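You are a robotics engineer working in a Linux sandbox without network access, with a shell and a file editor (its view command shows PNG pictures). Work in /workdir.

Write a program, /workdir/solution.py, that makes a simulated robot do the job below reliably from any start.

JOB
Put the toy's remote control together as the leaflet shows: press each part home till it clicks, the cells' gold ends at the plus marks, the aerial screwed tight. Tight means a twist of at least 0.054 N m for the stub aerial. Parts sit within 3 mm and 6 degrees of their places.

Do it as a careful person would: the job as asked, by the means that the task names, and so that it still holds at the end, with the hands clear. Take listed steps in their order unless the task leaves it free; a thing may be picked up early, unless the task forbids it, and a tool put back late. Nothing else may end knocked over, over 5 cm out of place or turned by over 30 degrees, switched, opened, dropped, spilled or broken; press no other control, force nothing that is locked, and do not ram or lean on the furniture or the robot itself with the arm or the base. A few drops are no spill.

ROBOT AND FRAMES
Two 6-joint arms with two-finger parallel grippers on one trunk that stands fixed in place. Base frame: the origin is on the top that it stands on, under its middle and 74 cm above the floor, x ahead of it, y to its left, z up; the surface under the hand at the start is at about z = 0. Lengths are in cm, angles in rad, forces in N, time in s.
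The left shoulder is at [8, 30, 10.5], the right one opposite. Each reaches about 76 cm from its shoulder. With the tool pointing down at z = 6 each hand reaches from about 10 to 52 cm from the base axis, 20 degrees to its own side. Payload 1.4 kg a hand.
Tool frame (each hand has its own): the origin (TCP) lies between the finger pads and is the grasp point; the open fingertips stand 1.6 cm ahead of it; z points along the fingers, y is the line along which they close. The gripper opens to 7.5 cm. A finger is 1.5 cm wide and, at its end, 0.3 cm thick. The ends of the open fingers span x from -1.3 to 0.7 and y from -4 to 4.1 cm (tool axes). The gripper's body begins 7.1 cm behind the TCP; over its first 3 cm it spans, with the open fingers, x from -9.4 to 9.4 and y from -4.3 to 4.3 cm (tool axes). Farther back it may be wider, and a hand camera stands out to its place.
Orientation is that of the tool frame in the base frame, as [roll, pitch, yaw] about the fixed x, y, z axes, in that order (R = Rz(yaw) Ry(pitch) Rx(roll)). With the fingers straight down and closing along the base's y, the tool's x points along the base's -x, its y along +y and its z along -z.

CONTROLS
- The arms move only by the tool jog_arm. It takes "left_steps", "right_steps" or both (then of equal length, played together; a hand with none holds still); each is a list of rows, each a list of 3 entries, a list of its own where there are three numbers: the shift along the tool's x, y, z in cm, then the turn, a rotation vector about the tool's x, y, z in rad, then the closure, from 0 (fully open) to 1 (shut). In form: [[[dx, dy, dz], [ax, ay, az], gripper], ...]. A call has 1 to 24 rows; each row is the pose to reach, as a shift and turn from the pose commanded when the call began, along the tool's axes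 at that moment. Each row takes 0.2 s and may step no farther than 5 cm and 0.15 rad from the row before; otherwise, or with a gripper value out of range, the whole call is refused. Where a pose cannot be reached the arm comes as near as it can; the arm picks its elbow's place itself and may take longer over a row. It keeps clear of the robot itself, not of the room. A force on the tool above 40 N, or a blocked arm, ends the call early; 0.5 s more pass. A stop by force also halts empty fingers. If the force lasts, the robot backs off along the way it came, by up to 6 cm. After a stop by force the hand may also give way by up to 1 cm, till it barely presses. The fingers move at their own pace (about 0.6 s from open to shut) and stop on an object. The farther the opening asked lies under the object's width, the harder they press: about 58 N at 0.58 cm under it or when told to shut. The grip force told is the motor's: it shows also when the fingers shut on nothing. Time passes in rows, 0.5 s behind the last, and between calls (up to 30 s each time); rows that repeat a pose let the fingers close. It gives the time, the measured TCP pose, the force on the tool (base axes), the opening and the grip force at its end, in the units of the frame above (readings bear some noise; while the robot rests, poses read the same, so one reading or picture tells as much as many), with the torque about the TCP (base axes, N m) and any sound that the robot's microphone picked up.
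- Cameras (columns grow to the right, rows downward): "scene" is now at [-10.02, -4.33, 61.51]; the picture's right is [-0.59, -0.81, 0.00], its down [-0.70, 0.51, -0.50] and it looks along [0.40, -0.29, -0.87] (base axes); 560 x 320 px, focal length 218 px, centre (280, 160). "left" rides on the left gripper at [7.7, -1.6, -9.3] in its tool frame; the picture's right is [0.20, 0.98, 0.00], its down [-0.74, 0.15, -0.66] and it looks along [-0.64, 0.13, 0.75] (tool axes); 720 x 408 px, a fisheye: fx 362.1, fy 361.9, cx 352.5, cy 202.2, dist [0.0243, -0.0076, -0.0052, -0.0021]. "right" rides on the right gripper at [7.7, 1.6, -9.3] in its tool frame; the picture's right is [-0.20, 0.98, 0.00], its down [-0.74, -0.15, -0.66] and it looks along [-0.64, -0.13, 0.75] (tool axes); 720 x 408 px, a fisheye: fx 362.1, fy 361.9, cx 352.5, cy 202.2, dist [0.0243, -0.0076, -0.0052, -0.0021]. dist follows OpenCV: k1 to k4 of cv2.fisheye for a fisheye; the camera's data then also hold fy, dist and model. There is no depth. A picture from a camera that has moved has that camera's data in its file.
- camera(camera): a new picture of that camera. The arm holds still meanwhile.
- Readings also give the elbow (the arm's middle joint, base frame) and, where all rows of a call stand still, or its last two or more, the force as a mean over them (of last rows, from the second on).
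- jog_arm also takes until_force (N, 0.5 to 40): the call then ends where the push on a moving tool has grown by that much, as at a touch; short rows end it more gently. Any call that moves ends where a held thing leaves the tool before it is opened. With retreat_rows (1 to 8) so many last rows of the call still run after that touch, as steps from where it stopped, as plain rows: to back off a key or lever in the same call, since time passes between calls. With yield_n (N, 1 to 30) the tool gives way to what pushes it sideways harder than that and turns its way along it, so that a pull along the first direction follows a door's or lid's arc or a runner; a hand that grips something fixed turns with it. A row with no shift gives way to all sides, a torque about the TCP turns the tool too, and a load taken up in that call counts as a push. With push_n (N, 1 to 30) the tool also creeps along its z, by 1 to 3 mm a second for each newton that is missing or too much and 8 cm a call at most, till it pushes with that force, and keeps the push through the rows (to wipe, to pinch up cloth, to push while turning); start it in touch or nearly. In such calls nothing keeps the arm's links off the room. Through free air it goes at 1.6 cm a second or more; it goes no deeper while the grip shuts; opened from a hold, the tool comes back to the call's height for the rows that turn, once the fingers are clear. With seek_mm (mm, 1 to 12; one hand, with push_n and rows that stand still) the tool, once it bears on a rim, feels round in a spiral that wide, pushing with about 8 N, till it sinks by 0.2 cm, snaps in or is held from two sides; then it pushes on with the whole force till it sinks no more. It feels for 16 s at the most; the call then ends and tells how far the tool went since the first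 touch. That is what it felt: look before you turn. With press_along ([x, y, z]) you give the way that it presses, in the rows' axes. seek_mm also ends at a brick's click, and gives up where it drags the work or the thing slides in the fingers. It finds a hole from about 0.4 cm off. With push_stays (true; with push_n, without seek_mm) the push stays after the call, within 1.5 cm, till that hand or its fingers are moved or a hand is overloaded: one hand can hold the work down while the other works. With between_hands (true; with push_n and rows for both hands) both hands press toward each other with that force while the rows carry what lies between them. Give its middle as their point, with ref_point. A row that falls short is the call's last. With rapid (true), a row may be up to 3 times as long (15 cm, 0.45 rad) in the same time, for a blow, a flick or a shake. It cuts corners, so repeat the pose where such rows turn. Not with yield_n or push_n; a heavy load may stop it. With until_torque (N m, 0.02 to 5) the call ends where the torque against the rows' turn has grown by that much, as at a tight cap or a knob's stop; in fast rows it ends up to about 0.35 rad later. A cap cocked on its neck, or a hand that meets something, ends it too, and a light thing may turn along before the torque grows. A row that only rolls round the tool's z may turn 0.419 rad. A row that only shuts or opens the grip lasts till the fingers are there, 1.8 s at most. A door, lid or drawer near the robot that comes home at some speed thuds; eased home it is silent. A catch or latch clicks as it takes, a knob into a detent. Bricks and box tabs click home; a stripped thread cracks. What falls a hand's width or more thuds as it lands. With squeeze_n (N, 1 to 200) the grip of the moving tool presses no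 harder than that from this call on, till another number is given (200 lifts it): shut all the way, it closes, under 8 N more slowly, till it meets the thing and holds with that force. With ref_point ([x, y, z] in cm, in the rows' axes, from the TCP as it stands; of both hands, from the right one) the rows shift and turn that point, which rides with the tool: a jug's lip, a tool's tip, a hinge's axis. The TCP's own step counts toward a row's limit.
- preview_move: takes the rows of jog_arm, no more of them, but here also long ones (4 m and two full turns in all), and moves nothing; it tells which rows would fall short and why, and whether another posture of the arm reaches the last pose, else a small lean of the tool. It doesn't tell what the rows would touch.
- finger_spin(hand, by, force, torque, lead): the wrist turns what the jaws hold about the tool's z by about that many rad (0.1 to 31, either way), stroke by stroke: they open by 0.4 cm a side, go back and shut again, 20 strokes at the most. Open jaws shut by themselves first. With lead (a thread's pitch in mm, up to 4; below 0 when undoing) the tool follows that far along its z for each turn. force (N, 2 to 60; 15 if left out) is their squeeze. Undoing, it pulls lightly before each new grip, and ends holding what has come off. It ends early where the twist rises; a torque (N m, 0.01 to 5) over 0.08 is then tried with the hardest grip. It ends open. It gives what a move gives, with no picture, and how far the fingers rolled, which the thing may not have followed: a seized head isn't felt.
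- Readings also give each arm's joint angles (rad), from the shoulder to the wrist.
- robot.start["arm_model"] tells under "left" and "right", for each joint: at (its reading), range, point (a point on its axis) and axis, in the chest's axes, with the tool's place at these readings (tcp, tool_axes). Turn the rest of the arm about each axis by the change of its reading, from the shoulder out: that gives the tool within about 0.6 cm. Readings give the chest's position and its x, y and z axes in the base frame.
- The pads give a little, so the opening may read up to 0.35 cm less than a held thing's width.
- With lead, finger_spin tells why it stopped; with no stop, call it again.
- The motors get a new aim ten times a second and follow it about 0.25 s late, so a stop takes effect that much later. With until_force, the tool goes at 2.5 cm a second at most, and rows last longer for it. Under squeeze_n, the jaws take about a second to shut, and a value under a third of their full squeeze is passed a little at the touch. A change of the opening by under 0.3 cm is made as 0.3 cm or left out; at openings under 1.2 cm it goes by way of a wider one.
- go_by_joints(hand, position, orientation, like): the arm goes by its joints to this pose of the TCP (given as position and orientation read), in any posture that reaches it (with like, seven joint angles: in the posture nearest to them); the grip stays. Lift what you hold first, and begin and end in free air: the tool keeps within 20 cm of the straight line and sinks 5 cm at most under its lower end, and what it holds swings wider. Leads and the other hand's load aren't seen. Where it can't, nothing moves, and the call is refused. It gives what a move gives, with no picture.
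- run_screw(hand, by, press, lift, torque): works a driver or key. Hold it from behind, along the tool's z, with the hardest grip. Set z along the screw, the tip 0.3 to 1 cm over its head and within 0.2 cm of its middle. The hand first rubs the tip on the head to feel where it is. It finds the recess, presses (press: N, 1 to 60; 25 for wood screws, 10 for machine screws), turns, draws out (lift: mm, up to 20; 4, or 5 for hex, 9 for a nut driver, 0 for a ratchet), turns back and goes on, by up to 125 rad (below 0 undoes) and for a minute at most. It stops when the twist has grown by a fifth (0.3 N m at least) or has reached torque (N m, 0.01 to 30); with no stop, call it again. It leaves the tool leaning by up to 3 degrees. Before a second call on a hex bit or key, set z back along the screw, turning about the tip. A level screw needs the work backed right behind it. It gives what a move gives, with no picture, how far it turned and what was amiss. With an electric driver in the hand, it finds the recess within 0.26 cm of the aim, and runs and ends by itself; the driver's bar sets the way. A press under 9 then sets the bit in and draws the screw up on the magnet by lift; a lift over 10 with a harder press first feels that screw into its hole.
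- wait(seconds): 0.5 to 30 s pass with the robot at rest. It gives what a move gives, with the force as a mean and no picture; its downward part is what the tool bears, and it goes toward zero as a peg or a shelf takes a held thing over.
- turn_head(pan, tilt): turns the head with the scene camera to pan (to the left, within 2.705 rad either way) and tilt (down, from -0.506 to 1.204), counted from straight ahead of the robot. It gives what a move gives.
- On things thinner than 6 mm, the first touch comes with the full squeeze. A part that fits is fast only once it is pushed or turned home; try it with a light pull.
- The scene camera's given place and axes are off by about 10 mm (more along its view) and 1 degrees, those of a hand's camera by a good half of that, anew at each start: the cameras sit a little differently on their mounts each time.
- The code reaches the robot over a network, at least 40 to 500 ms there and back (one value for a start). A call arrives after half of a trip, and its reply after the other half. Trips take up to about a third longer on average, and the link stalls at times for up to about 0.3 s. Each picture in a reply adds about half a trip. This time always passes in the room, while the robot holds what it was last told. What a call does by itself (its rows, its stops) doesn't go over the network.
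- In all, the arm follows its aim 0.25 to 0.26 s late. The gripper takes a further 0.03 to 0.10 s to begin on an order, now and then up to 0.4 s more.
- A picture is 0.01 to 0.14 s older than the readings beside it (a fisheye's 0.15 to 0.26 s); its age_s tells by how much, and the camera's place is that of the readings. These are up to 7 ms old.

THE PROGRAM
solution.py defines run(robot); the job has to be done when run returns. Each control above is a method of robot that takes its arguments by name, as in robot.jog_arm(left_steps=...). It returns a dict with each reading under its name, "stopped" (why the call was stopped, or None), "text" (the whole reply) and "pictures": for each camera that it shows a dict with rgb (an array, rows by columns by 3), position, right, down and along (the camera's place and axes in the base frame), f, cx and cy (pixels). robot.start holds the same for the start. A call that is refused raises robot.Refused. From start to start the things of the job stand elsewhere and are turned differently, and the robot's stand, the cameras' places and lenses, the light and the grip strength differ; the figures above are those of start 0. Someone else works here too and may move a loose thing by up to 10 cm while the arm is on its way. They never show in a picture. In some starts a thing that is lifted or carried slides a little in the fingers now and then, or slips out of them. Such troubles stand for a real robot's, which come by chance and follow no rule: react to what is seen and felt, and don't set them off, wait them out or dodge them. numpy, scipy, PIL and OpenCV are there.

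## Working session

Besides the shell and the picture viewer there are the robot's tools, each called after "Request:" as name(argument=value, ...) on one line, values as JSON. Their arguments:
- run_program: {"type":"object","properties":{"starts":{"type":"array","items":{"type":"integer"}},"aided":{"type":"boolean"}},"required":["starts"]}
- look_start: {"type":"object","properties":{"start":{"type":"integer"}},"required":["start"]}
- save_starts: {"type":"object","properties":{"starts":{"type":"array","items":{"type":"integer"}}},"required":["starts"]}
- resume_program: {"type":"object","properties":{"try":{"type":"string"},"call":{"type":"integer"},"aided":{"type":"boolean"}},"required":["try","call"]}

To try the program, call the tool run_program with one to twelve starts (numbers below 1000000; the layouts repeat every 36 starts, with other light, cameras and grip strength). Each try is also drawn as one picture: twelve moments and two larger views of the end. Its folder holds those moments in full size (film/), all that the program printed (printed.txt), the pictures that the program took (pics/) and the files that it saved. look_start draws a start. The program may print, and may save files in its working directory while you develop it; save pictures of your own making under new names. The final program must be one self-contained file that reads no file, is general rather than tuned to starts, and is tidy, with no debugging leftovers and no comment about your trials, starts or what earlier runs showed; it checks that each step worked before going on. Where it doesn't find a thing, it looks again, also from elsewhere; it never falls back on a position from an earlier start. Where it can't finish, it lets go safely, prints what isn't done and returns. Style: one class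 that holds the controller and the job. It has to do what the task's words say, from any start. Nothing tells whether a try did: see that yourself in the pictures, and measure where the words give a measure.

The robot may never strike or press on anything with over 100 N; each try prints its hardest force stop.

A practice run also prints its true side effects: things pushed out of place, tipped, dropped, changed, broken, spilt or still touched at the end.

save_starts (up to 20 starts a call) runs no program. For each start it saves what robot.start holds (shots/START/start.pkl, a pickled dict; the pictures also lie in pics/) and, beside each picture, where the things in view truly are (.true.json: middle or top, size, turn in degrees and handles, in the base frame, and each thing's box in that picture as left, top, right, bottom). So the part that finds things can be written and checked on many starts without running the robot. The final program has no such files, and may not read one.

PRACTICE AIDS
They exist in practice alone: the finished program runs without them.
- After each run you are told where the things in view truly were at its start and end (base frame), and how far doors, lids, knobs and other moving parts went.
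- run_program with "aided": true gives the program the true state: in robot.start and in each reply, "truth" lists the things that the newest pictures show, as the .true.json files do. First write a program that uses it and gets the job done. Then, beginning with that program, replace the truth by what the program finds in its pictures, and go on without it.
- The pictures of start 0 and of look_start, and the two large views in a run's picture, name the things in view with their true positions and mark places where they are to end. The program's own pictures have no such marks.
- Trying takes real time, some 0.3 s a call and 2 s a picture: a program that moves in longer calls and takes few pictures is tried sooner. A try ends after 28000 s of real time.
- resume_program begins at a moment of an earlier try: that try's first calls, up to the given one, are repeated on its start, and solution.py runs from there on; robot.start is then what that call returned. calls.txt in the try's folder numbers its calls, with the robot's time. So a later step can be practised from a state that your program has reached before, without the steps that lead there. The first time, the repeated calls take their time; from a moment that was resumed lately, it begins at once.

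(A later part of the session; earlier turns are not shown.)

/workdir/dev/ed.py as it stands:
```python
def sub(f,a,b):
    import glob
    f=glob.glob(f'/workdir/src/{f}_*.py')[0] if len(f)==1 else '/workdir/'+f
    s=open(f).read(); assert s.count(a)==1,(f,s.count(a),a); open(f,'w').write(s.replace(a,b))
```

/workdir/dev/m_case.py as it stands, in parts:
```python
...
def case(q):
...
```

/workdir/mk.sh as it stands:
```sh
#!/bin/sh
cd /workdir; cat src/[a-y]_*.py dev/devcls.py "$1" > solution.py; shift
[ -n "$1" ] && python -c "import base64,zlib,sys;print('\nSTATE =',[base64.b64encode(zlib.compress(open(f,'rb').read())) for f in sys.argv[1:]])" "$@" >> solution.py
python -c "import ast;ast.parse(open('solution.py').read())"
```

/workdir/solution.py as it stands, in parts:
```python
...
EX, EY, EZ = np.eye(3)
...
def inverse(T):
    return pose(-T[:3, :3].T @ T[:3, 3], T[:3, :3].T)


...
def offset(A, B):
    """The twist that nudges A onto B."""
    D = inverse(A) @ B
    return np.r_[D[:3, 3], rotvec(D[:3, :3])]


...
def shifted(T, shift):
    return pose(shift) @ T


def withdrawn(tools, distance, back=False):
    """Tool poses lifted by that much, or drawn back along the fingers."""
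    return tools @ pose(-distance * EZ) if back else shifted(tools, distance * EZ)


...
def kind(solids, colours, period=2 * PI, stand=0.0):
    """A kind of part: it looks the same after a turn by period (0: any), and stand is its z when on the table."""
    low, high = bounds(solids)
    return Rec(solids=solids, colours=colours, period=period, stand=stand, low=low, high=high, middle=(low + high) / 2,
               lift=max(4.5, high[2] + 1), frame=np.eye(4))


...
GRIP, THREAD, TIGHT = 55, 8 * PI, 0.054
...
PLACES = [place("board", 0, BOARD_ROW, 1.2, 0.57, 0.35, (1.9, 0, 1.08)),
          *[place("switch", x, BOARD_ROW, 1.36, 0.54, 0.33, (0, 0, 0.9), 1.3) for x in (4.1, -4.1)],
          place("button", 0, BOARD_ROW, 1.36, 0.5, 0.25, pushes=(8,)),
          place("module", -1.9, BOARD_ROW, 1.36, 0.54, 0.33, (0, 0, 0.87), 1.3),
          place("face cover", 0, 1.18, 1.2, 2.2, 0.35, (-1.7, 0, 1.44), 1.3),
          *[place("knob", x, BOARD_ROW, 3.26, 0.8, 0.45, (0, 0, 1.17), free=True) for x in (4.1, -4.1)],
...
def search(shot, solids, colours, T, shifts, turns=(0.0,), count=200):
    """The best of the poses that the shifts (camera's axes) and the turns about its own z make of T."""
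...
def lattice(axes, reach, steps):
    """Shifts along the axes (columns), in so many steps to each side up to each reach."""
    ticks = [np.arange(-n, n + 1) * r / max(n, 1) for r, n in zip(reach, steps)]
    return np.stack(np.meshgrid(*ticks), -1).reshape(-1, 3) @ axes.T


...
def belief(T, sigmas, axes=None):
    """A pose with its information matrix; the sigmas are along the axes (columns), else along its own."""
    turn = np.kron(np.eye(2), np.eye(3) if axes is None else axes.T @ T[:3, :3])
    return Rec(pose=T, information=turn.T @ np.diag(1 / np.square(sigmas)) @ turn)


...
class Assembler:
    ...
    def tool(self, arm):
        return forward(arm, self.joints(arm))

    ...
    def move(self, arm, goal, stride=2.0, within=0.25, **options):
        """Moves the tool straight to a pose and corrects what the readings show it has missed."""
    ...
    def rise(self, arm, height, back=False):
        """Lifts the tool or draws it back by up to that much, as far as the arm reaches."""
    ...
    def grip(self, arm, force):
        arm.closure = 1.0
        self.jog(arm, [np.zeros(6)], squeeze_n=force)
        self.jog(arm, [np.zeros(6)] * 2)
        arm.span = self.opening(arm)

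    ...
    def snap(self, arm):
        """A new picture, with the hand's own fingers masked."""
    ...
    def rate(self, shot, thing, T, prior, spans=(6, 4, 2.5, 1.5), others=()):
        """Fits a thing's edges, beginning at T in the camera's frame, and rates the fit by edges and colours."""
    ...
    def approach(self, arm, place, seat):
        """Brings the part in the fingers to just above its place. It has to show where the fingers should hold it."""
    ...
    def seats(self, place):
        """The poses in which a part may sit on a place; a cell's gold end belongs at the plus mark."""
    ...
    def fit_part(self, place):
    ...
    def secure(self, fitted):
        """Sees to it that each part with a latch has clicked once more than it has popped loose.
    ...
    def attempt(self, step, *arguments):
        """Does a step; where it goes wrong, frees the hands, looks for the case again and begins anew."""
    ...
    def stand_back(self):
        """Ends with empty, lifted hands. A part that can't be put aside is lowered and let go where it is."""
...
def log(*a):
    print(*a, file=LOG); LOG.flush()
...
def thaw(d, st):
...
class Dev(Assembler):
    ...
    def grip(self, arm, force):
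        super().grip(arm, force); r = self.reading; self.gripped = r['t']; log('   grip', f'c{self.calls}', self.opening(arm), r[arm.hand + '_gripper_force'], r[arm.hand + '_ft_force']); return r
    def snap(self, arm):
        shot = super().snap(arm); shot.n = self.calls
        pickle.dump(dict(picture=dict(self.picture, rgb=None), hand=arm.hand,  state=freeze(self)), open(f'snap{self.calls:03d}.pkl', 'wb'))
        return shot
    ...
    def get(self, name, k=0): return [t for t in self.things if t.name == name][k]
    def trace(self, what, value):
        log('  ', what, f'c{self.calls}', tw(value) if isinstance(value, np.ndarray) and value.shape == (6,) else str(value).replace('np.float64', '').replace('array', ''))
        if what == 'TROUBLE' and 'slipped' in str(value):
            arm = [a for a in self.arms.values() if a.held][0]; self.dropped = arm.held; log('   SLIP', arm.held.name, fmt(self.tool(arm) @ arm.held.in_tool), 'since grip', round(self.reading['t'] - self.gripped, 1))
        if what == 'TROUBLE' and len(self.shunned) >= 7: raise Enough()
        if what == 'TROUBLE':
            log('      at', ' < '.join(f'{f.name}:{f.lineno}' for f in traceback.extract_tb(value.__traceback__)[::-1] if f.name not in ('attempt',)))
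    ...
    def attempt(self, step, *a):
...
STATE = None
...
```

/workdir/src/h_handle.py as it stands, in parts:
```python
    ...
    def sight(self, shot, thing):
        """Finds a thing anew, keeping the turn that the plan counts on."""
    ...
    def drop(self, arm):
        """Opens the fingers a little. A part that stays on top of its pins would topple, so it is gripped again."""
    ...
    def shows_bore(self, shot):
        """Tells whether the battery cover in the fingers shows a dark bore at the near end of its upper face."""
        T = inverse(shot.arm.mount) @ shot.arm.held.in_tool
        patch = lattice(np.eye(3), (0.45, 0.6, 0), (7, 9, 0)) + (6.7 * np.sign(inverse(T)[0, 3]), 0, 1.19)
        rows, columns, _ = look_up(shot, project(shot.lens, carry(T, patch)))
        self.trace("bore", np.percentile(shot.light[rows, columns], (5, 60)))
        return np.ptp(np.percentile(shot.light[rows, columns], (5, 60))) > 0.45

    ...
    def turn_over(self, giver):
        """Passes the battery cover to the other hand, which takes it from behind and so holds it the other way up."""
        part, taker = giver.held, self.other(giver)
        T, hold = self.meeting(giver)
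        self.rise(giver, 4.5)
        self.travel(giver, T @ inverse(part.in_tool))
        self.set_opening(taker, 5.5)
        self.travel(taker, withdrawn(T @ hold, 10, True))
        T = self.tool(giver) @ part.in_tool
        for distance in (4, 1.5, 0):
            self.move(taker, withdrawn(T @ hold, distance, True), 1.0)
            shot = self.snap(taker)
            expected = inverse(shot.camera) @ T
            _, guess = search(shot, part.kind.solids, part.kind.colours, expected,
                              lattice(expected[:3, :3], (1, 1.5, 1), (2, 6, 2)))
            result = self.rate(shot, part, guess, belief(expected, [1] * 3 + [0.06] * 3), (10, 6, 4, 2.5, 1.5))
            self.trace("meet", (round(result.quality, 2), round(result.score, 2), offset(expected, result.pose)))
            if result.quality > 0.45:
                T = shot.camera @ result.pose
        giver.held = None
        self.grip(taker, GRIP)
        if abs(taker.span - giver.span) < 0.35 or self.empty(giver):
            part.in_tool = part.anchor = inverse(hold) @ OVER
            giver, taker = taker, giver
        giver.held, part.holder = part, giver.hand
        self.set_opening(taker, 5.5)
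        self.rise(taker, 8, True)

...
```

```bash
cd /workdir; for d in runs/104_start*; do echo == $d; sed -n '/STEP 4/,$p' $d/log.txt | grep "BORE\|PASSED\|RESULT\|meet\|TROUBLE\|  at \|grip\|!!\|Error\|END" | cut -c1-170; done
```

```text
== runs/104_start0
   grip c85 2.26 58.5 [0.1, -1.5, 0.4]
BORE False
   meet c94 ((0.88), (0.84), ([-0.77,  0.26,  0.76,  0.06, -0.  , -0.  ]))
   meet c96 ((0.85), (0.75), ([-0.33,  0.03,  0.15,  0.18, -0.  , -0.  ]))
   meet c100 ((0.96), (0.72), ([ 0.69, -0.37, -0.59, -0.23,  0.01, -0.  ]))
   grip c102 2.48 58.3 [-0.2, -0.1, 0.2]
PASSED right -> left [0.3, 0.2, 0.5] [0.4, 0.6, -0.1]
RESULT [([19.8, -1.5, 0.6], 180)]
   grip c134 2.26 58.7 [1.4, 0.5, 0.3]
BORE True
   meet c143 ((0.94), (0.89), ([ 0.7 , -0.12,  0.48,  0.02,  0.  ,  0.  ]))
   meet c145 ((0.94), (0.89), ([-0.  , -0.03, -0.  ,  0.01,  0.  ,  0.  ]))
   meet c147 ((0.97), (0.86), ([-0.05,  0.03, -0.06,  0.03,  0.02,  0.  ]))
   grip c149 2.29 58.3 [1.4, 0.1, 0.2]
PASSED right -> left [-0.8, 0.7, -0.4] [-0.5, 0.8, 0.5]
RESULT [([20.2, -1.8, 0.6], 0)]
END 164
== runs/104_start1
   grip c68 2.24 51.7 [0.6, -0.2, 0.0]
BORE False
   meet c79 ((0.97), (0.79), ([ 0.49,  0.28,  0.45, -0.01,  0.  ,  0.02]))
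   meet c81 ((0.95), (0.68), ([-0.12, -0.02,  0.08,  0.  ,  0.  , -0.  ]))
   meet c83 ((0.71), (0.66), ([-0.08, -0.02, -0.03,  0.03, -0.  ,  0.  ]))
   grip c85 2.24 52.2 [-0.4, -0.5, 0.1]
PASSED left -> right [0.1, -0.5, -0.7] [0.2, 0.1, 0.0]
RESULT [([34.0, -4.1, 0.6], 180)]
   grip c117 2.24 52.2 [-0.1, -0.5, 0.0]
BORE True
   meet c126 ((0.79), (0.88), ([-0.14, -0.08,  0.44, -0.03, -0.04,  0.01]))
   meet c128 ((0.87), (0.85), ([0.08, 0.08, 0.25, 0.07, 0.04, 0.01]))
   meet c131 ((0.85), (0.84), ([-0.04, -0.02, -0.16,  0.08,  0.02, -0.  ]))
   grip c133 2.32 52.7 [0.0, 0.5, 0.3]
PASSED right -> left [0.6, 0.1, -1.1] [0.8, 1.9, 0.8]
RESULT [([32.0, 0.0, 0.6], 0)]
END 150
== runs/104_start2
   !! c83 None ['every row is in reach']
   grip c97 2.27 50.9 [0.6, -0.2, 0.1]
BORE False
   meet c107 ((0.83), (0.69), ([-0.91, -0.32,  0.81, -0.17,  0.02,  0.01]))
   meet c110 ((0.76), (0.7), ([-1.44,  0.2 , -0.43, -0.14,  0.02, -0.  ]))
   meet c112 ((0.62), (0.68), ([-0.75,  0.25, -0.56,  0.02,  0.06, -0.01]))
   grip c114 2.52 51.0 [0.3, -0.8, 0.2]
PASSED left -> right [1.8, -0.7, 1.2] [0.4, -0.3, 0.7]
RESULT [([18.0, -8.4, 0.6], 180)]
   TROUBLE c133 the battery cover has been moved
      at pick:1742 < fetch:1657 < flip:2775
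   grip c157 2.23 50.9 [0.3, -0.1, 0.0]
BORE True
   meet c167 ((0.9), (0.89), ([-0.13, -0.02,  0.14,  0.03,  0.01,  0.02]))
   meet c170 ((0.93), (0.87), ([ 0.16, -0.08,  0.24,  0.06, -0.06, -0.01]))
   meet c174 ((0.86), (0.82), ([-0.17,  0.03, -0.02,  0.07,  0.03,  0.  ]))
   grip c176 2.3 51.1 [0.0, -0.1, -0.4]
PASSED left -> right [-0.5, -0.4, 0.0] [-0.3, 0.2, -0.7]
RESULT [([20.1, -7.9, 0.6], 0)]
END 188
== runs/104_start3
   grip c73 2.26 54.0 [0.0, 0.1, -0.2]
BORE False
   meet c81 ((0.89), (0.82), ([-0.05,  0.35,  0.08, -0.05, -0.  , -0.01]))
   meet c84 ((0.73), (0.86), ([ 0.09, -0.02, -0.13,  0.07,  0.01, -0.  ]))
   meet c86 ((0.89), (0.82), ([-0.11,  0.  ,  0.14, -0.09, -0.01,  0.  ]))
   grip c88 2.24 53.8 [-1.0, 0.6, 0.4]
PASSED right -> left [-0.2, 0.7, -0.4] [0.8, -0.2, -0.2]
RESULT [([36.1, 6.0, 0.6], 180)]
   grip c119 2.24 54.1 [0.9, -0.8, -0.1]
BORE True
   meet c128 ((0.94), (0.8), ([ 0.17,  0.08,  0.21, -0.03,  0.  ,  0.  ]))
   meet c131 ((0.92), (0.81), ([-0.09, -0.06, -0.13, -0.03, -0.01, -0.  ]))
   meet c133 ((0.9), (0.8), ([ 0.06,  0.06,  0.02, -0.02, -0.01,  0.  ]))
   grip c135 2.31 54.1 [0.4, 0.4, -0.2]
PASSED left -> right [1.8, -1.1, 0.1] [-0.4, -0.1, 0.2]
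RESULT [([40.1, -7.6, 0.6], 0)]
END 151
== runs/104_start4
   grip c63 2.26 52.5 [0.5, 0.2, 0.5]
BORE False
   meet c73 ((0.94), (0.87), ([ 0.16,  0.02, -0.06,  0.04,  0.  ,  0.01]))
   meet c76 ((0.91), (0.82), ([-0.  ,  0.05, -0.12,  0.04, -0.02, -0.01]))
   meet c78 ((0.87), (0.79), ([ 0.01, -0.04,  0.18,  0.05,  0.03,  0.  ]))
   grip c80 2.26 52.9 [0.2, -0.5, 0.0]
PASSED right -> left [0.0, 0.6, 0.3] [0.1, -0.1, 0.7]
RESULT [([20.2, 0.2, 0.6], 180)]
   grip c118 2.24 52.8 [0.1, -0.6, 0.0]
BORE True
   meet c128 ((0.91), (0.9), ([ 0.16, -0.01, -0.07, -0.05, -0.03,  0.03]))
   meet c130 ((0.91), (0.89), ([-0.21,  0.03,  0.2 , -0.06,  0.08, -0.01]))
   meet c132 ((0.91), (0.82), ([ 0.27,  0.05,  0.02, -0.09, -0.04,  0.  ]))
   grip c134 2.3 52.8 [0.8, 0.8, 0.3]
PASSED left -> right [0.3, -1.1, 0.4] [-0.5, 0.6, 0.3]
RESULT [([20.4, -1.9, 0.6], 0)]
END 149
== runs/104_start5
   grip c65 2.27 58.0 [-0.7, -1.1, 0.1]
BORE False
   meet c74 ((0.88), (0.77), ([ 0.32, -0.34,  0.77,  0.1 , -0.  , -0.  ]))
   meet c76 ((0.94), (0.78), ([-0.25, -0.01, -0.23, -0.11, -0.02, -0.  ]))
   meet c79 ((0.87), (0.69), ([0.12, 0.05, 0.11, 0.11, 0.01, 0.  ]))
   grip c81 2.24 58.1 [-0.2, 0.6, 1.1]
PASSED right -> left [-0.9, 0.3, 0.4] [0.6, 1.2, -0.1]
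RESULT [([40.0, -3.7, 0.6], 180)]
   grip c113 2.24 57.7 [-1.0, -0.3, -0.8]
BORE True
   meet c122 ((0.86), (0.83), ([0.03, 0.47, 0.48, 0.01, 0.  , 0.01]))
   meet c124 ((0.89), (0.8), ([-0.06, -0.04,  0.13, -0.09, -0.  ,  0.  ]))
   meet c126 ((0.95), (0.81), ([ 0.14,  0.01, -0.16,  0.1 ,  0.01, -0.  ]))
   grip c128 2.3 57.8 [-1.4, 0.3, -0.4]
PASSED right -> left [-1.1, -0.4, 0.3] [1.0, 1.3, -0.4]
RESULT [([40.1, -4.0, 0.6], 0)]
END 142
```

```bash
cd /workdir && cat > /tmp/e2.py <<'E'
exec(open('dev/ed.py').read())
s=open('src/h_handle.py').read()
a=s.index('        T = self.tool(giver) @ part.in_tool\n'); b=s.index('        giver.held = None\n        self.grip(taker, GRIP)')
s=s[:a]+'''        T = held = self.tool(giver) @ part.in_tool
        for distance in (4, 1.5):
            self.move(taker, withdrawn(T @ hold, distance, True), 1.0)
            shot = self.snap(taker)
            expected = inverse(shot.camera) @ held
            shifts = lattice(expected[:3, :3], (1, 1.5, 1), (2, 6, 2))
            _, guess = search(shot, part.kind.solids, part.kind.colours, expected, shifts)
            result = self.rate(shot, part, guess, belief(expected, (1, 1, 1, 0.01, 0.04, 0.04)), (10, 6, 4, 2.5, 1.5))
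            self.trace("meet", (round(result.quality, 2), round(result.score, 2), offset(expected, result.pose)))
            if result.quality > 0.45:
                T = shot.camera @ result.pose
        self.move(taker, T @ hold, 1.0)
'''+s[b:]
open('src/h_handle.py','w').write(s)
sub('h','''        self.trace("bore", np.percentile(shot.light[rows, columns], (5, 60)))
''','')
E
python /tmp/e2.py; cat > dev/x_roll.py <<'E'


def run(robot):
    import base64, zlib
    states = [pickle.loads(zlib.decompress(base64.b64decode(s)))['state'] for s in STATE]
    d = thaw(Dev.__new__(Dev), states[0]); d.robot = robot
    arm, part, place = d.busy, d.get('battery cover'), PLACES[-1]
    try:
        seat = max(d.seats(place), key=lambda seat: np.sum((d.case.pose @ seat)[:3, :3] * (d.tool(arm) @ part.in_tool)[:3, :3]))
        d.drop(arm)
        part.seated = shifted(seat, 0.4 * EZ)
        d.rise(arm, 4.5)
        d.sight(d.snap(arm), d.case)
        d.limit = d.calls + 450
        d.attempt(d.fit_part, place)
        d.secure(PLACES); d.stand_back()
    except Enough: log('ENOUGH')
    except Exception: log(traceback.format_exc()); print('CRASH')
    log('END', d.calls)
E
./mk.sh dev/x_roll.py runs/098_start313/snap954.pkl; wc solution.py
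```

```text
  2790  18354 207932 solution.py
```

Request:
resume_program(try="098_start313", call=954, aided=true)

```text
start 313: the program ran to its end; ended at 1476 s after 21 calls; force stops 0; side effects: none; picture: runs/105_start313/film.png
truly, at the start (base frame, cm): remote control case middle [32.3, 6.2, 1.7], turned -4.0 degrees; horn button middle [37.1, -27.5, 0.9], turned -15.0 degrees; battery cell middle [16.2, 31.4, 0.7], turned -97.0 degrees; battery cell middle [23.2, 28.0, 0.7], turned -129.0 degrees; circuit board middle [39.9, 28.1, 2.0], turned -86.0 degrees; lever switch middle [26.0, -36.6, 1.0], turned 26.0 degrees; lever switch middle [45.4, -3.3, 1.0], turned -114.0 degrees; radio module middle [16.6, -20.1, 0.5], turned 58.0 degrees; face cover middle [17.8, -0.4, 0.7], turned -85.0 degrees; lever knob middle [28.5, -1.9, 0.6], turned -68.0 degrees; lever knob middle [37.9, -17.6, 0.6], turned 11.0 degrees; stub aerial middle [34.2, 21.0, 4.2], turned -86.0 degrees; battery cover middle [39.4, -9.2, 0.6], turned -175.0 degrees; parts rest middle [36.8, 26.9, 0.8], turned -86.0 degrees; remote control leaflet middle [60.9, -6.9, 13.3], turned -89.0 degrees
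truly, at the end (base frame, cm): remote control case middle [33.2, 6.9, 1.7], turned -33.0 degrees; horn button middle [33.8, 7.8, 2.2], turned 33.0 degrees; lever switch middle [30.4, 10.1, 2.7], turned 55.0 degrees; face cover middle [33.8, 7.9, 1.9], turned -33.0 degrees; lever knob middle [37.2, 5.6, 3.9], turned -28.0 degrees; lever knob middle [30.4, 10.1, 3.9], turned 101.0 degrees; stub aerial middle [39.5, 4.1, 6.3], turned 35.0 degrees; battery cover middle [32.1, 5.3, 1.8], turned -33.0 degrees; parts rest middle [36.9, 27.0, 0.8], turned -86.0 degrees; remote control leaflet middle [60.9, -6.9, 13.3], turned -89.0 degrees; core pin holder middle [31.0, 76.5, 1.0], turned -90.0 degrees
```

```bash
cd /workdir; grep "meet\|TROUBLE\|grip\|!!\|Error\|END\|DONE\|ALSO\|drop\|truth\|shoved\|station\|touch" runs/105_start313/log.txt | cut -c1-170 | head -70
```

```text
   drop c956 0.15
   grip c958 0.0 42.4 [0.0, -0.2, 0.9]
   touch c968 -0.27 -1.86 2.44 -179.79 0.08 0.09 F -0.4 1.7 4.5 o 0.0
   !! c971 None ['heard: snap']
DONE battery cover calls 13 cpu 1 t 1474 [([-0.05, -1.94, 2.0], [1.3, 2.6], 0, 0)]
   ALSO [([-0.04, 1.17, 1.9], [1.2, 2.7], 0, 0)] [([4.06, 1.09, 3.9], [3.3, 4.5], 5, 0), ([-4.09, 1.16, 3.9], [3.3, 4.5], 134, 0)] [([0.0, 3.4], 0)]
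END 975
```

```bash
cd /workdir && sed -i 's/^        d.drop(arm)$/        d.let_go(arm, 0.45); d.snap(arm); d.snap(arm)/' dev/x_roll.py && ./mk.sh dev/x_roll.py runs/098_start313/snap954.pkl; wc solution.py
```

```text
  2790  18357 207966 solution.py
```

Request:
resume_program(try="098_start313", call=954, aided=true)

```text
start 313: the program ran to its end; ended at 1896 s after 295 calls; force stops 0; side effects: none; picture: runs/106_start313/film.png
truly, at the start (base frame, cm): remote control case middle [32.3, 6.2, 1.7], turned -4.0 degrees; horn button middle [37.1, -27.5, 0.9], turned -15.0 degrees; battery cell middle [16.2, 31.4, 0.7], turned -97.0 degrees; battery cell middle [23.2, 28.0, 0.7], turned -129.0 degrees; circuit board middle [39.9, 28.1, 2.0], turned -86.0 degrees; lever switch middle [26.0, -36.6, 1.0], turned 26.0 degrees; lever switch middle [45.4, -3.3, 1.0], turned -114.0 degrees; radio module middle [16.6, -20.1, 0.5], turned 58.0 degrees; face cover middle [17.8, -0.4, 0.7], turned -85.0 degrees; lever knob middle [28.5, -1.9, 0.6], turned -68.0 degrees; lever knob middle [37.9, -17.6, 0.6], turned 11.0 degrees; stub aerial middle [34.2, 21.0, 4.2], turned -86.0 degrees; battery cover middle [39.4, -9.2, 0.6], turned -175.0 degrees; parts rest middle [36.8, 26.9, 0.8], turned -86.0 degrees; remote control leaflet middle [60.9, -6.9, 13.3], turned -89.0 degrees
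truly, at the end (base frame, cm): remote control case middle [20.5, -10.0, 1.7], turned -30.0 degrees; horn button middle [21.1, -9.1, 2.2], turned 36.0 degrees; battery cell middle [17.1, -10.3, 1.4], turned -31.0 degrees; battery cell middle [21.9, -13.1, 1.4], turned -30.0 degrees; lever switch middle [17.5, -7.0, 2.7], turned 58.0 degrees; lever switch middle [24.6, -11.1, 2.7], turned 149.0 degrees; face cover middle [21.1, -9.0, 1.9], turned -30.0 degrees; lever knob middle [24.6, -11.1, 3.9], turned -25.0 degrees; lever knob middle [17.5, -7.0, 3.9], turned 104.0 degrees; stub aerial middle [26.9, -12.4, 6.3], turned 38.0 degrees; battery cover middle [19.5, -11.7, 1.8], turned -30.0 degrees; parts rest middle [36.9, 27.0, 0.8], turned -86.0 degrees; remote control leaflet middle [60.9, -6.9, 13.3], turned -89.0 degrees
```

```bash
cd /workdir; grep "meet\|TROUBLE\|grip\|!!\|Error\|END\|DONE\|ALSO\|drop\|truth\|shoved\|station\|touch" runs/106_start313/log.txt | cut -c1-170 | head -70
```

```text
   touch c969 -0.24 -1.92 1.84 -179.67 0.0 0.09 F 0.7 2.2 4.8 o 0.0
   TROUBLE c973 the battery cover does not sit home
   shoved c993 right [([0.23, -6.41, 0.6], [0.0, 1.2], -1, 180)]
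   shoved c1007 left [([-0.08, -6.49, 0.6], [0.0, 1.2], -1, 180)]
   shoved c1020 left [([-0.08, -6.49, 0.6], [0.0, 1.2], -1, 180)]
   touch c1030 -0.12 -1.77 1.85 -178.98 -0.22 -0.14 F 1.0 0.8 3.3 o 0.0
   TROUBLE c1034 the battery cover does not sit home
   shoved c1055 right [([-0.28, -6.54, 0.6], [0.0, 1.2], -2, 180)]
   shoved c1070 left [([-0.86, -6.55, 0.6], [0.0, 1.2], -2, 180)]
   shoved c1082 left [([-0.86, -6.55, 0.6], [0.0, 1.2], -2, 180)]
   touch c1091 -0.03 -2.01 1.92 179.99 0.06 59.61 F -0.5 -0.1 4.2 o 0.0
   TROUBLE c1095 the battery cover does not sit home
   touch c1111 -3.46 -6.52 0.22 -179.34 12.54 178.49 F -0.1 -0.3 5.9 o 3.01
   grip c1116 2.24 54.9 [0.3, 0.4, -0.7]
   meet c1136 ((0.89), (0.88), ([-0.02, -0.3 ,  0.09, -0.01,  0.02,  0.01]))
   meet c1139 ((0.89), (0.87), ([ 0.14, -0.27,  0.21, -0.04,  0.02,  0.  ]))
   grip c1142 2.3 54.8 [0.8, -0.3, 0.7]
   TROUBLE c1144 the battery cover lay upside down
   touch c1150 -2.06 -11.07 -0.09 -0.36 -0.04 1.89 F 0.5 0.3 4.8 o 2.3
   station c1159 ((1.1718600336993714), (4.862842314621096e-10), ([ 16., -12.]), (2.6179938779914944))
   touch c1167 -2.48 -0.08 0.2 179.96 11.42 -179.98 F 0.1 -0.4 3.1 o 7.49
   grip c1173 6.11 55.2 [0.0, -1.0, 0.4]
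   touch c1181 -2.73 -21.28 0.1 0.59 -0.19 2.27 F -0.2 -0.8 2.4 o 6.11
   TROUBLE c1190 the case is not where it was
   touch c1206 3.32 10.28 0.09 179.48 12.12 0.08 F 0.9 -0.5 3.8 o 3.97
   grip c1211 2.27 55.8 [-0.6, 0.4, 0.3]
   touch c1224 0.06 -1.91 1.99 0.28 0.26 -179.99 F 0.1 0.1 4.3 o 2.27
      truth [([-0.07, -1.89, 2.7], [2.0, 3.5], 0, 3)]
   touch c1227 -0.03 -1.91 1.97 -0.36 0.03 -179.8 F -0.1 -0.4 5.5 o 2.27
      truth [([-0.07, -1.89, 2.7], [1.9, 3.5], 0, 2)]
   drop c1230 0.64
   touch c1242 -0.13 -1.94 2.39 179.85 0.14 0.18 F -0.8 0.7 5.0 o 0.0
   !! c1245 None ['heard: snap']
DONE battery cover calls 288 cpu 38 t 1894 [([0.07, -1.92, 2.0], [1.3, 2.6], 0, 0)]
   ALSO [([0.11, 1.22, 1.9], [1.2, 2.7], 0, 0)] [([4.19, 1.15, 3.9], [3.3, 4.5], 5, 0), ([-4.01, 1.15, 3.9], [3.3, 4.5], 134, 0)] [([0.0, 3.4], 0)]
END 1249
```

```bash
cd /workdir && grep -n -A12 "touch c1181" runs/106_start313/log.txt | cut -c1-170; cat > dev/x_askew.py <<'E'


def run(robot):
    import base64, zlib
    states = [pickle.loads(zlib.decompress(base64.b64decode(s)))['state'] for s in STATE]
    d = thaw(Dev.__new__(Dev), states[0]); d.robot = robot
    arm, place = d.busy, PLACES[4]; part = arm.held
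    seat = max(d.seats(place), key=lambda seat: np.sum((d.case.pose @ seat)[:3, :3] * (d.tool(arm) @ part.in_tool)[:3, :3]))
    def step(place):
        if not d.shunned: d.approach(arm, place, seat); log('NO ALARM')
        else: d.fit_part(place)
    d.limit = d.calls + 200
    try: d.attempt(step, place); d.stand_back()
    except Enough: log('ENOUGH')
    except Exception: log(traceback.format_exc()); print('CRASH')
    log('END', d.calls)
E
./mk.sh dev/x_askew.py runs/098_start312/snap327.pkl; wc solution.py
```

```text
89:   touch c1181 -2.73 -21.28 0.1 0.59 -0.19 2.27 F -0.2 -0.8 2.4 o 6.11
90- loc 1187 r case q0.67 s0.57 n1181 [20.25, -10.06, 0.02, -0.05, -0.12, -30.63] e0.2 0.6s
91-   plan c1187 ('case', 'right', (1.5554925781797664), (9.735662669165605e-10), None)
92- loc 1190 r case None 2.2s
93-   TROUBLE c1190 the case is not where it was
94-      at sight:1725 < pick:1740 < fetch:1657 < settle_case:2386 < fit_part:2527
95- loc 1193 r case q0.65 s0.55 n1138 [20.33, -10.12, 0.04, -0.3, 0.03, -30.74] e0.1 0.6s
96- loc 1195 r case q0.77 s0.66 n452 [20.37, -10.16, 0.06, -0.45, 0.51, -30.58] e0.1 0.3s
97- loc 1195 r battery cover q0.98 s0.89 n351 [25.98, -1.81, 0.03, -0.84, -0.14, -30.94] e0.2 1.5s
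98-   plan c1195 ('battery cover', 'right', (1.4516721604822385), (1.4387476095998908e-10), None)
99- loc 1198 r battery cover q0.70 s0.63 n205 [26.03, -1.73, 0.04, 0.07, 0.56, -30.83] e0.1 0.2s
100- loc 1203 r battery cover q0.70 s0.52 n331 [25.81, -1.59, -0.07, -1.32, 1.25, -30.31] e0.3 0.3s
101-   touch c1206 3.32 10.28 0.09 179.48 12.12 0.08 F 0.9 -0.5 3.8 o 3.97
  2787  18354 200784 solution.py
```

Request:
resume_program(try="098_start312", call=327, aided=true)

```text
start 312: the program ran to its end; ended at 614 s after 20 calls; force stops 0; side effects: none; picture: runs/107_start312/film.png
truly, at the start (base frame, cm): remote control case middle [23.4, -31.8, 1.7], turned -154.0 degrees; horn button middle [28.3, -68.8, 0.9], turned 158.0 degrees; battery cell middle [30.8, -8.2, 0.7], turned 165.0 degrees; battery cell middle [13.3, -10.9, 1.3], turned 86.0 degrees; circuit board middle [20.8, -9.3, 2.0], turned -89.0 degrees; lever switch middle [20.1, -22.5, 1.0], turned 66.0 degrees; lever switch middle [40.1, -52.1, 1.0], turned 59.0 degrees; radio module middle [18.8, -66.2, 0.5], turned 73.0 degrees; face cover middle [16.2, -45.4, 0.7], turned -147.0 degrees; lever knob middle [37.8, -28.1, 0.6], turned 172.0 degrees; lever knob middle [27.0, -17.7, 0.6], turned 38.0 degrees; stub aerial middle [14.7, -16.2, 4.2], turned -89.0 degrees; battery cover middle [37.8, -17.6, 0.6], turned -101.0 degrees; remote control leaflet middle [60.1, -28.0, 13.3], turned -86.0 degrees; core pin holder middle [31.0, 51.5, 1.0], turned -90.0 degrees; parts rest middle [17.6, -10.4, 0.8], turned -89.0 degrees
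truly, at the end (base frame, cm): remote control case middle [24.2, 5.8, 1.7], turned -30.0 degrees; horn button middle [24.8, 6.8, 2.2], turned -90.0 degrees; battery cell middle [13.3, -10.9, 1.3], turned 86.0 degrees; circuit board middle [24.8, 6.8, 1.7], turned -30.0 degrees; lever switch middle [28.3, 4.8, 2.7], turned -30.0 degrees; lever switch middle [21.2, 8.8, 2.7], turned -29.0 degrees; radio module middle [26.1, 15.7, 0.5], turned -120.0 degrees; face cover middle [16.2, -45.4, 0.7], turned -147.0 degrees; stub aerial middle [14.7, -16.2, 4.2], turned -89.0 degrees; parts rest middle [17.6, -10.4, 0.8], turned -89.0 degrees; core pin holder middle [31.0, 51.5, 1.0], turned -90.0 degrees
```

```bash
cd /workdir; grep "ALARM\|held\|TROUBLE\|grip\|!!\|Error\|END\|DONE\|truth\|touch\|loc.*module" runs/107_start312/log.txt | cut -c1-170 | head -70
```

```text
 held 329 module () q0.19 s0.19 n10 d [-0.15, -0.01, -0.0] [0.1, 0.1, -0.5] open 2.53
 held 329 module (True,) q0.44 s0.16 n47 d [0.17, -0.15, 0.74] [1.3, 9.4, -0.6] open 2.53
 held 331 module () q0.54 s0.14 n42 d [-0.11, 0.01, -0.01] [-0.0, 0.0, 0.1] open 2.53
 held 331 module (True,) q0.76 s0.06 n56 d [0.78, -0.0, -1.37] [-0.3, -5.4, -0.2] open 2.53
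 held 333 module () q0.68 s0.09 n53 d [-0.03, 0.0, 0.0] [0.0, -0.3, 0.0] open 2.53
 held 333 module (True,) q0.40 s0.09 n40 d [0.01, 0.0, -0.05] [-0.1, -0.5, -0.1] open 2.53
 held 335 module () q0.62 s-0.05 n45 d [0.01, -0.0, -0.0] [0.1, 0.2, -0.3] open 2.53
 held 335 module (True,) q0.07 s-0.04 n11 d [0.21, 0.09, 0.67] [0.5, -4.3, -0.7] open 2.53
NO ALARM
DONE module calls 8 cpu 1 t 595 [([-1.73, 1.2, 2.7], [2.3, 3.2], 0, 0)]
   touch c344 -3.56 9.54 0.05 0.83 0.29 -90.01 F 0.5 2.6 2.3 o 2.53
END 347
```

```bash
cd /workdir && cat final.sh && diff -r src src_096
```

```text
#!/bin/sh
# builds the clean solution.py from src
cd /workdir
cat src/[a-y]_*.py | grep -v '^ *self\.trace(' | python -c "
import sys,re
s=sys.stdin.read()
s=s.replace('except RuntimeError as trouble:\n                self.free_hands()','except RuntimeError:\n                self.free_hands()')
s=re.sub(r'\n{4,}','\n\n\n',s)
assert 'trace' not in s
open('solution.py','w').write(s)"
python -c "import ast;ast.parse(open('solution.py').read())"
awk 'length>120' solution.py | wc -l; wc -l solution.py
diff -r src/b_parts.py src_096/b_parts.py
126c126
<     of these; shown rates the best one in the fingers.
---
>     of these.
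129c129
<                place=None, seated=None, fast=False, handled=False, tumbled=False, astray=False, pushes=0, shown=0.0)
---
>                place=None, seated=None, fast=False, handled=False, tumbled=False, astray=False, pushes=0)
219,221d218
< 
< # The battery cover turned over, in its own frame.
< OVER = pose(1.19 * EZ, PI * EX)
diff -r src/h_handle.py src_096/h_handle.py
158c158
<         part.in_tool, part.shown = shot.arm.mount @ result.pose, max(part.shown, result.quality)
---
>         part.in_tool = shot.arm.mount @ result.pose
206,207c206,207
<         """Brings the part in the fingers to just above its place. It has to show where the fingers should hold it."""
<         above, arm.held.shown = shifted(seat, (0, 1.5 * (place.name == "face cover"), 4.5)), 0.0
---
>         """Brings the part in the fingers to just above its place."""
>         above = shifted(seat, (0, 1.5 * (place.name == "face cover"), 4.5))
214,215d213
<         if arm.held.shown < 0.3 and len(self.shunned) < 3:
<             raise RuntimeError(f"the {place.name} sits askew in the fingers")
280,282d277
<         if self.shunned and self.shows_bore(self.snap(arm)):
<             self.turn_over(arm)
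<             raise RuntimeError("the battery cover lay upside down")
306,357d300
< 
<     def shows_bore(self, shot):
<         """Tells whether the battery cover in the fingers shows a dark bore at the near end of its upper face."""
<         T = inverse(shot.arm.mount) @ shot.arm.held.in_tool
<         patch = lattice(np.eye(3), (0.45, 0.6, 0), (7, 9, 0)) + (6.7 * np.sign(inverse(T)[0, 3]), 0, 1.19)
<         rows, columns, _ = look_up(shot, project(shot.lens, carry(T, patch)))
<         return np.ptp(np.percentile(shot.light[rows, columns], (5, 60))) > 0.45
< 
<     def meeting(self, giver):
<         """A pose in the air for the cover that a hand holds, and the other hand's hold on its far face and end."""
<         part, roll = giver.held, PI / 2 if giver.hand == "right" else -PI / 2
<         poses = np.array([pose(spot + (32, 0, 20), roll * EX) @ flat(0, 0, 0, yaw)
<                           for spot in lattice(np.eye(3), (8, 8, 4), (1, 1, 1)) for yaw in ROUND])
<         end = -carry(inverse(part.in_tool), TIP * EZ)[0]
<         ways = np.array([(yaw, pitch) for yaw in (0, PI) for pitch in (0, 0.3, -0.3, 0.6, -0.6)])
<         holds = np.array([OVER @ grasp(end, 0.3, *way) for way in ways])
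<         costs = self.awkwardness(self.other(giver), (poses[:, None] @ holds).reshape(-1, 4, 4), 5.5, [part], 10, True)
<         costs = costs.reshape(len(poses), -1) + abs(ways[:, 1])
<         costs += self.awkwardness(giver, poses @ inverse(part.in_tool), 5.5, [part], 8, True)[:, None]
<         if not np.isfinite(costs.min()):
<             raise RuntimeError("the hands have no room to meet")
<         where, way = np.unravel_index(costs.argmin(), costs.shape)
<         return poses[where], holds[way]
< 
<     def turn_over(self, giver):
<         """Passes the battery cover to the other hand, which takes it from behind and so holds it the other way up."""
<         part, taker = giver.held, self.other(giver)
<         T, hold = self.meeting(giver)
<         self.rise(giver, 4.5)
<         self.travel(giver, T @ inverse(part.in_tool))
<         self.set_opening(taker, 5.5)
<         self.travel(taker, withdrawn(T @ hold, 10, True))
<         T = held = self.tool(giver) @ part.in_tool
<         for distance in (4, 1.5):
<             self.move(taker, withdrawn(T @ hold, distance, True), 1.0)
<             shot = self.snap(taker)
<             expected = inverse(shot.camera) @ held
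<             shifts = lattice(expected[:3, :3], (1, 1.5, 1), (2, 6, 2))
<             _, guess = search(shot, part.kind.solids, part.kind.colours, expected, shifts)
<             result = self.rate(shot, part, guess, belief(expected, (1, 1, 1, 0.01, 0.04, 0.04)), (10, 6, 4, 2.5, 1.5))
<             self.trace("meet", (round(result.quality, 2), round(result.score, 2), offset(expected, result.pose)))
<             if result.quality > 0.45:
<                 T = shot.camera @ result.pose
<         self.move(taker, T @ hold, 1.0)
<         giver.held = None
<         self.grip(taker, GRIP)
<         if abs(taker.span - giver.span) < 0.35 or self.empty(giver):
<             part.in_tool = part.anchor = inverse(hold) @ OVER
<             giver, taker = taker, giver
<         giver.held, part.holder = part, giver.hand
<         self.set_opening(taker, 5.5)
<         self.rise(taker, 8, True)
```

```bash
cd /workdir && ./final.sh && python dev/lint.py; cp solution.py clean_108.py; rm -rf src_108; cp -r src src_108; grep -n "pickle\|open(\|trace\|imwrite\|truth" solution.py; sed -n 200,222p src/h_handle.py
```

```text
0
2613 solution.py
unused def run
unused def __init__
unused in steps {'self'}
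unused in beyond {'self'}
unused in has_moved {'self'}
unused in viewpoints {'self'}
unused in off_by {'self'}
unused in shows_bore {'self'}
unused in tumble {'self'}
kw once borderMode
kw once return_indices
kw once sigmaY
kw once borderType
kw once invalid
kw once squeeze_n
kw once push_n
kw once press_along
kw once indices
kw once return_predecessors
kw once seconds

    def height(self, arm, seat):
        """How far the part in the fingers is above its seat, by the last picture and the readings since."""
        return offset(self.case.pose @ seat, self.tool(arm) @ arm.held.in_tool)[2]

    def approach(self, arm, place, seat):
        """Brings the part in the fingers to just above its place. It has to show where the fingers should hold it."""
        above, arm.held.shown = shifted(seat, (0, 1.5 * (place.name == "face cover"), 4.5)), 0.0
        for _ in range(3):
            self.travel(arm, self.case.pose @ above @ inverse(arm.held.in_tool))
            if np.linalg.norm(self.compare(arm, above, True)[:2]) < 2:
                break
        self.steer(arm, shifted(seat, (place.rim + 1.4) * EZ), 0.5, 3)
        self.steer(arm, shifted(seat, (place.rim + 0.35) * EZ), 0.12, 3)
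        if arm.held.shown < 0.3 and len(self.shunned) < 3:
            raise RuntimeError(f"the {place.name} sits askew in the fingers")

    def tap(self, arm, seat, shift, aside=(0, 0)):
        """Sets the part in the fingers lightly on the case, that far from its seat, and tells where it has landed."""
        self.stroke(arm, self.case.pose @ seat @ pose(shift) @ inverse(arm.held.in_tool), aside=aside)
        self.touch(arm, 3.5)
        return self.compare(arm, seat)
```

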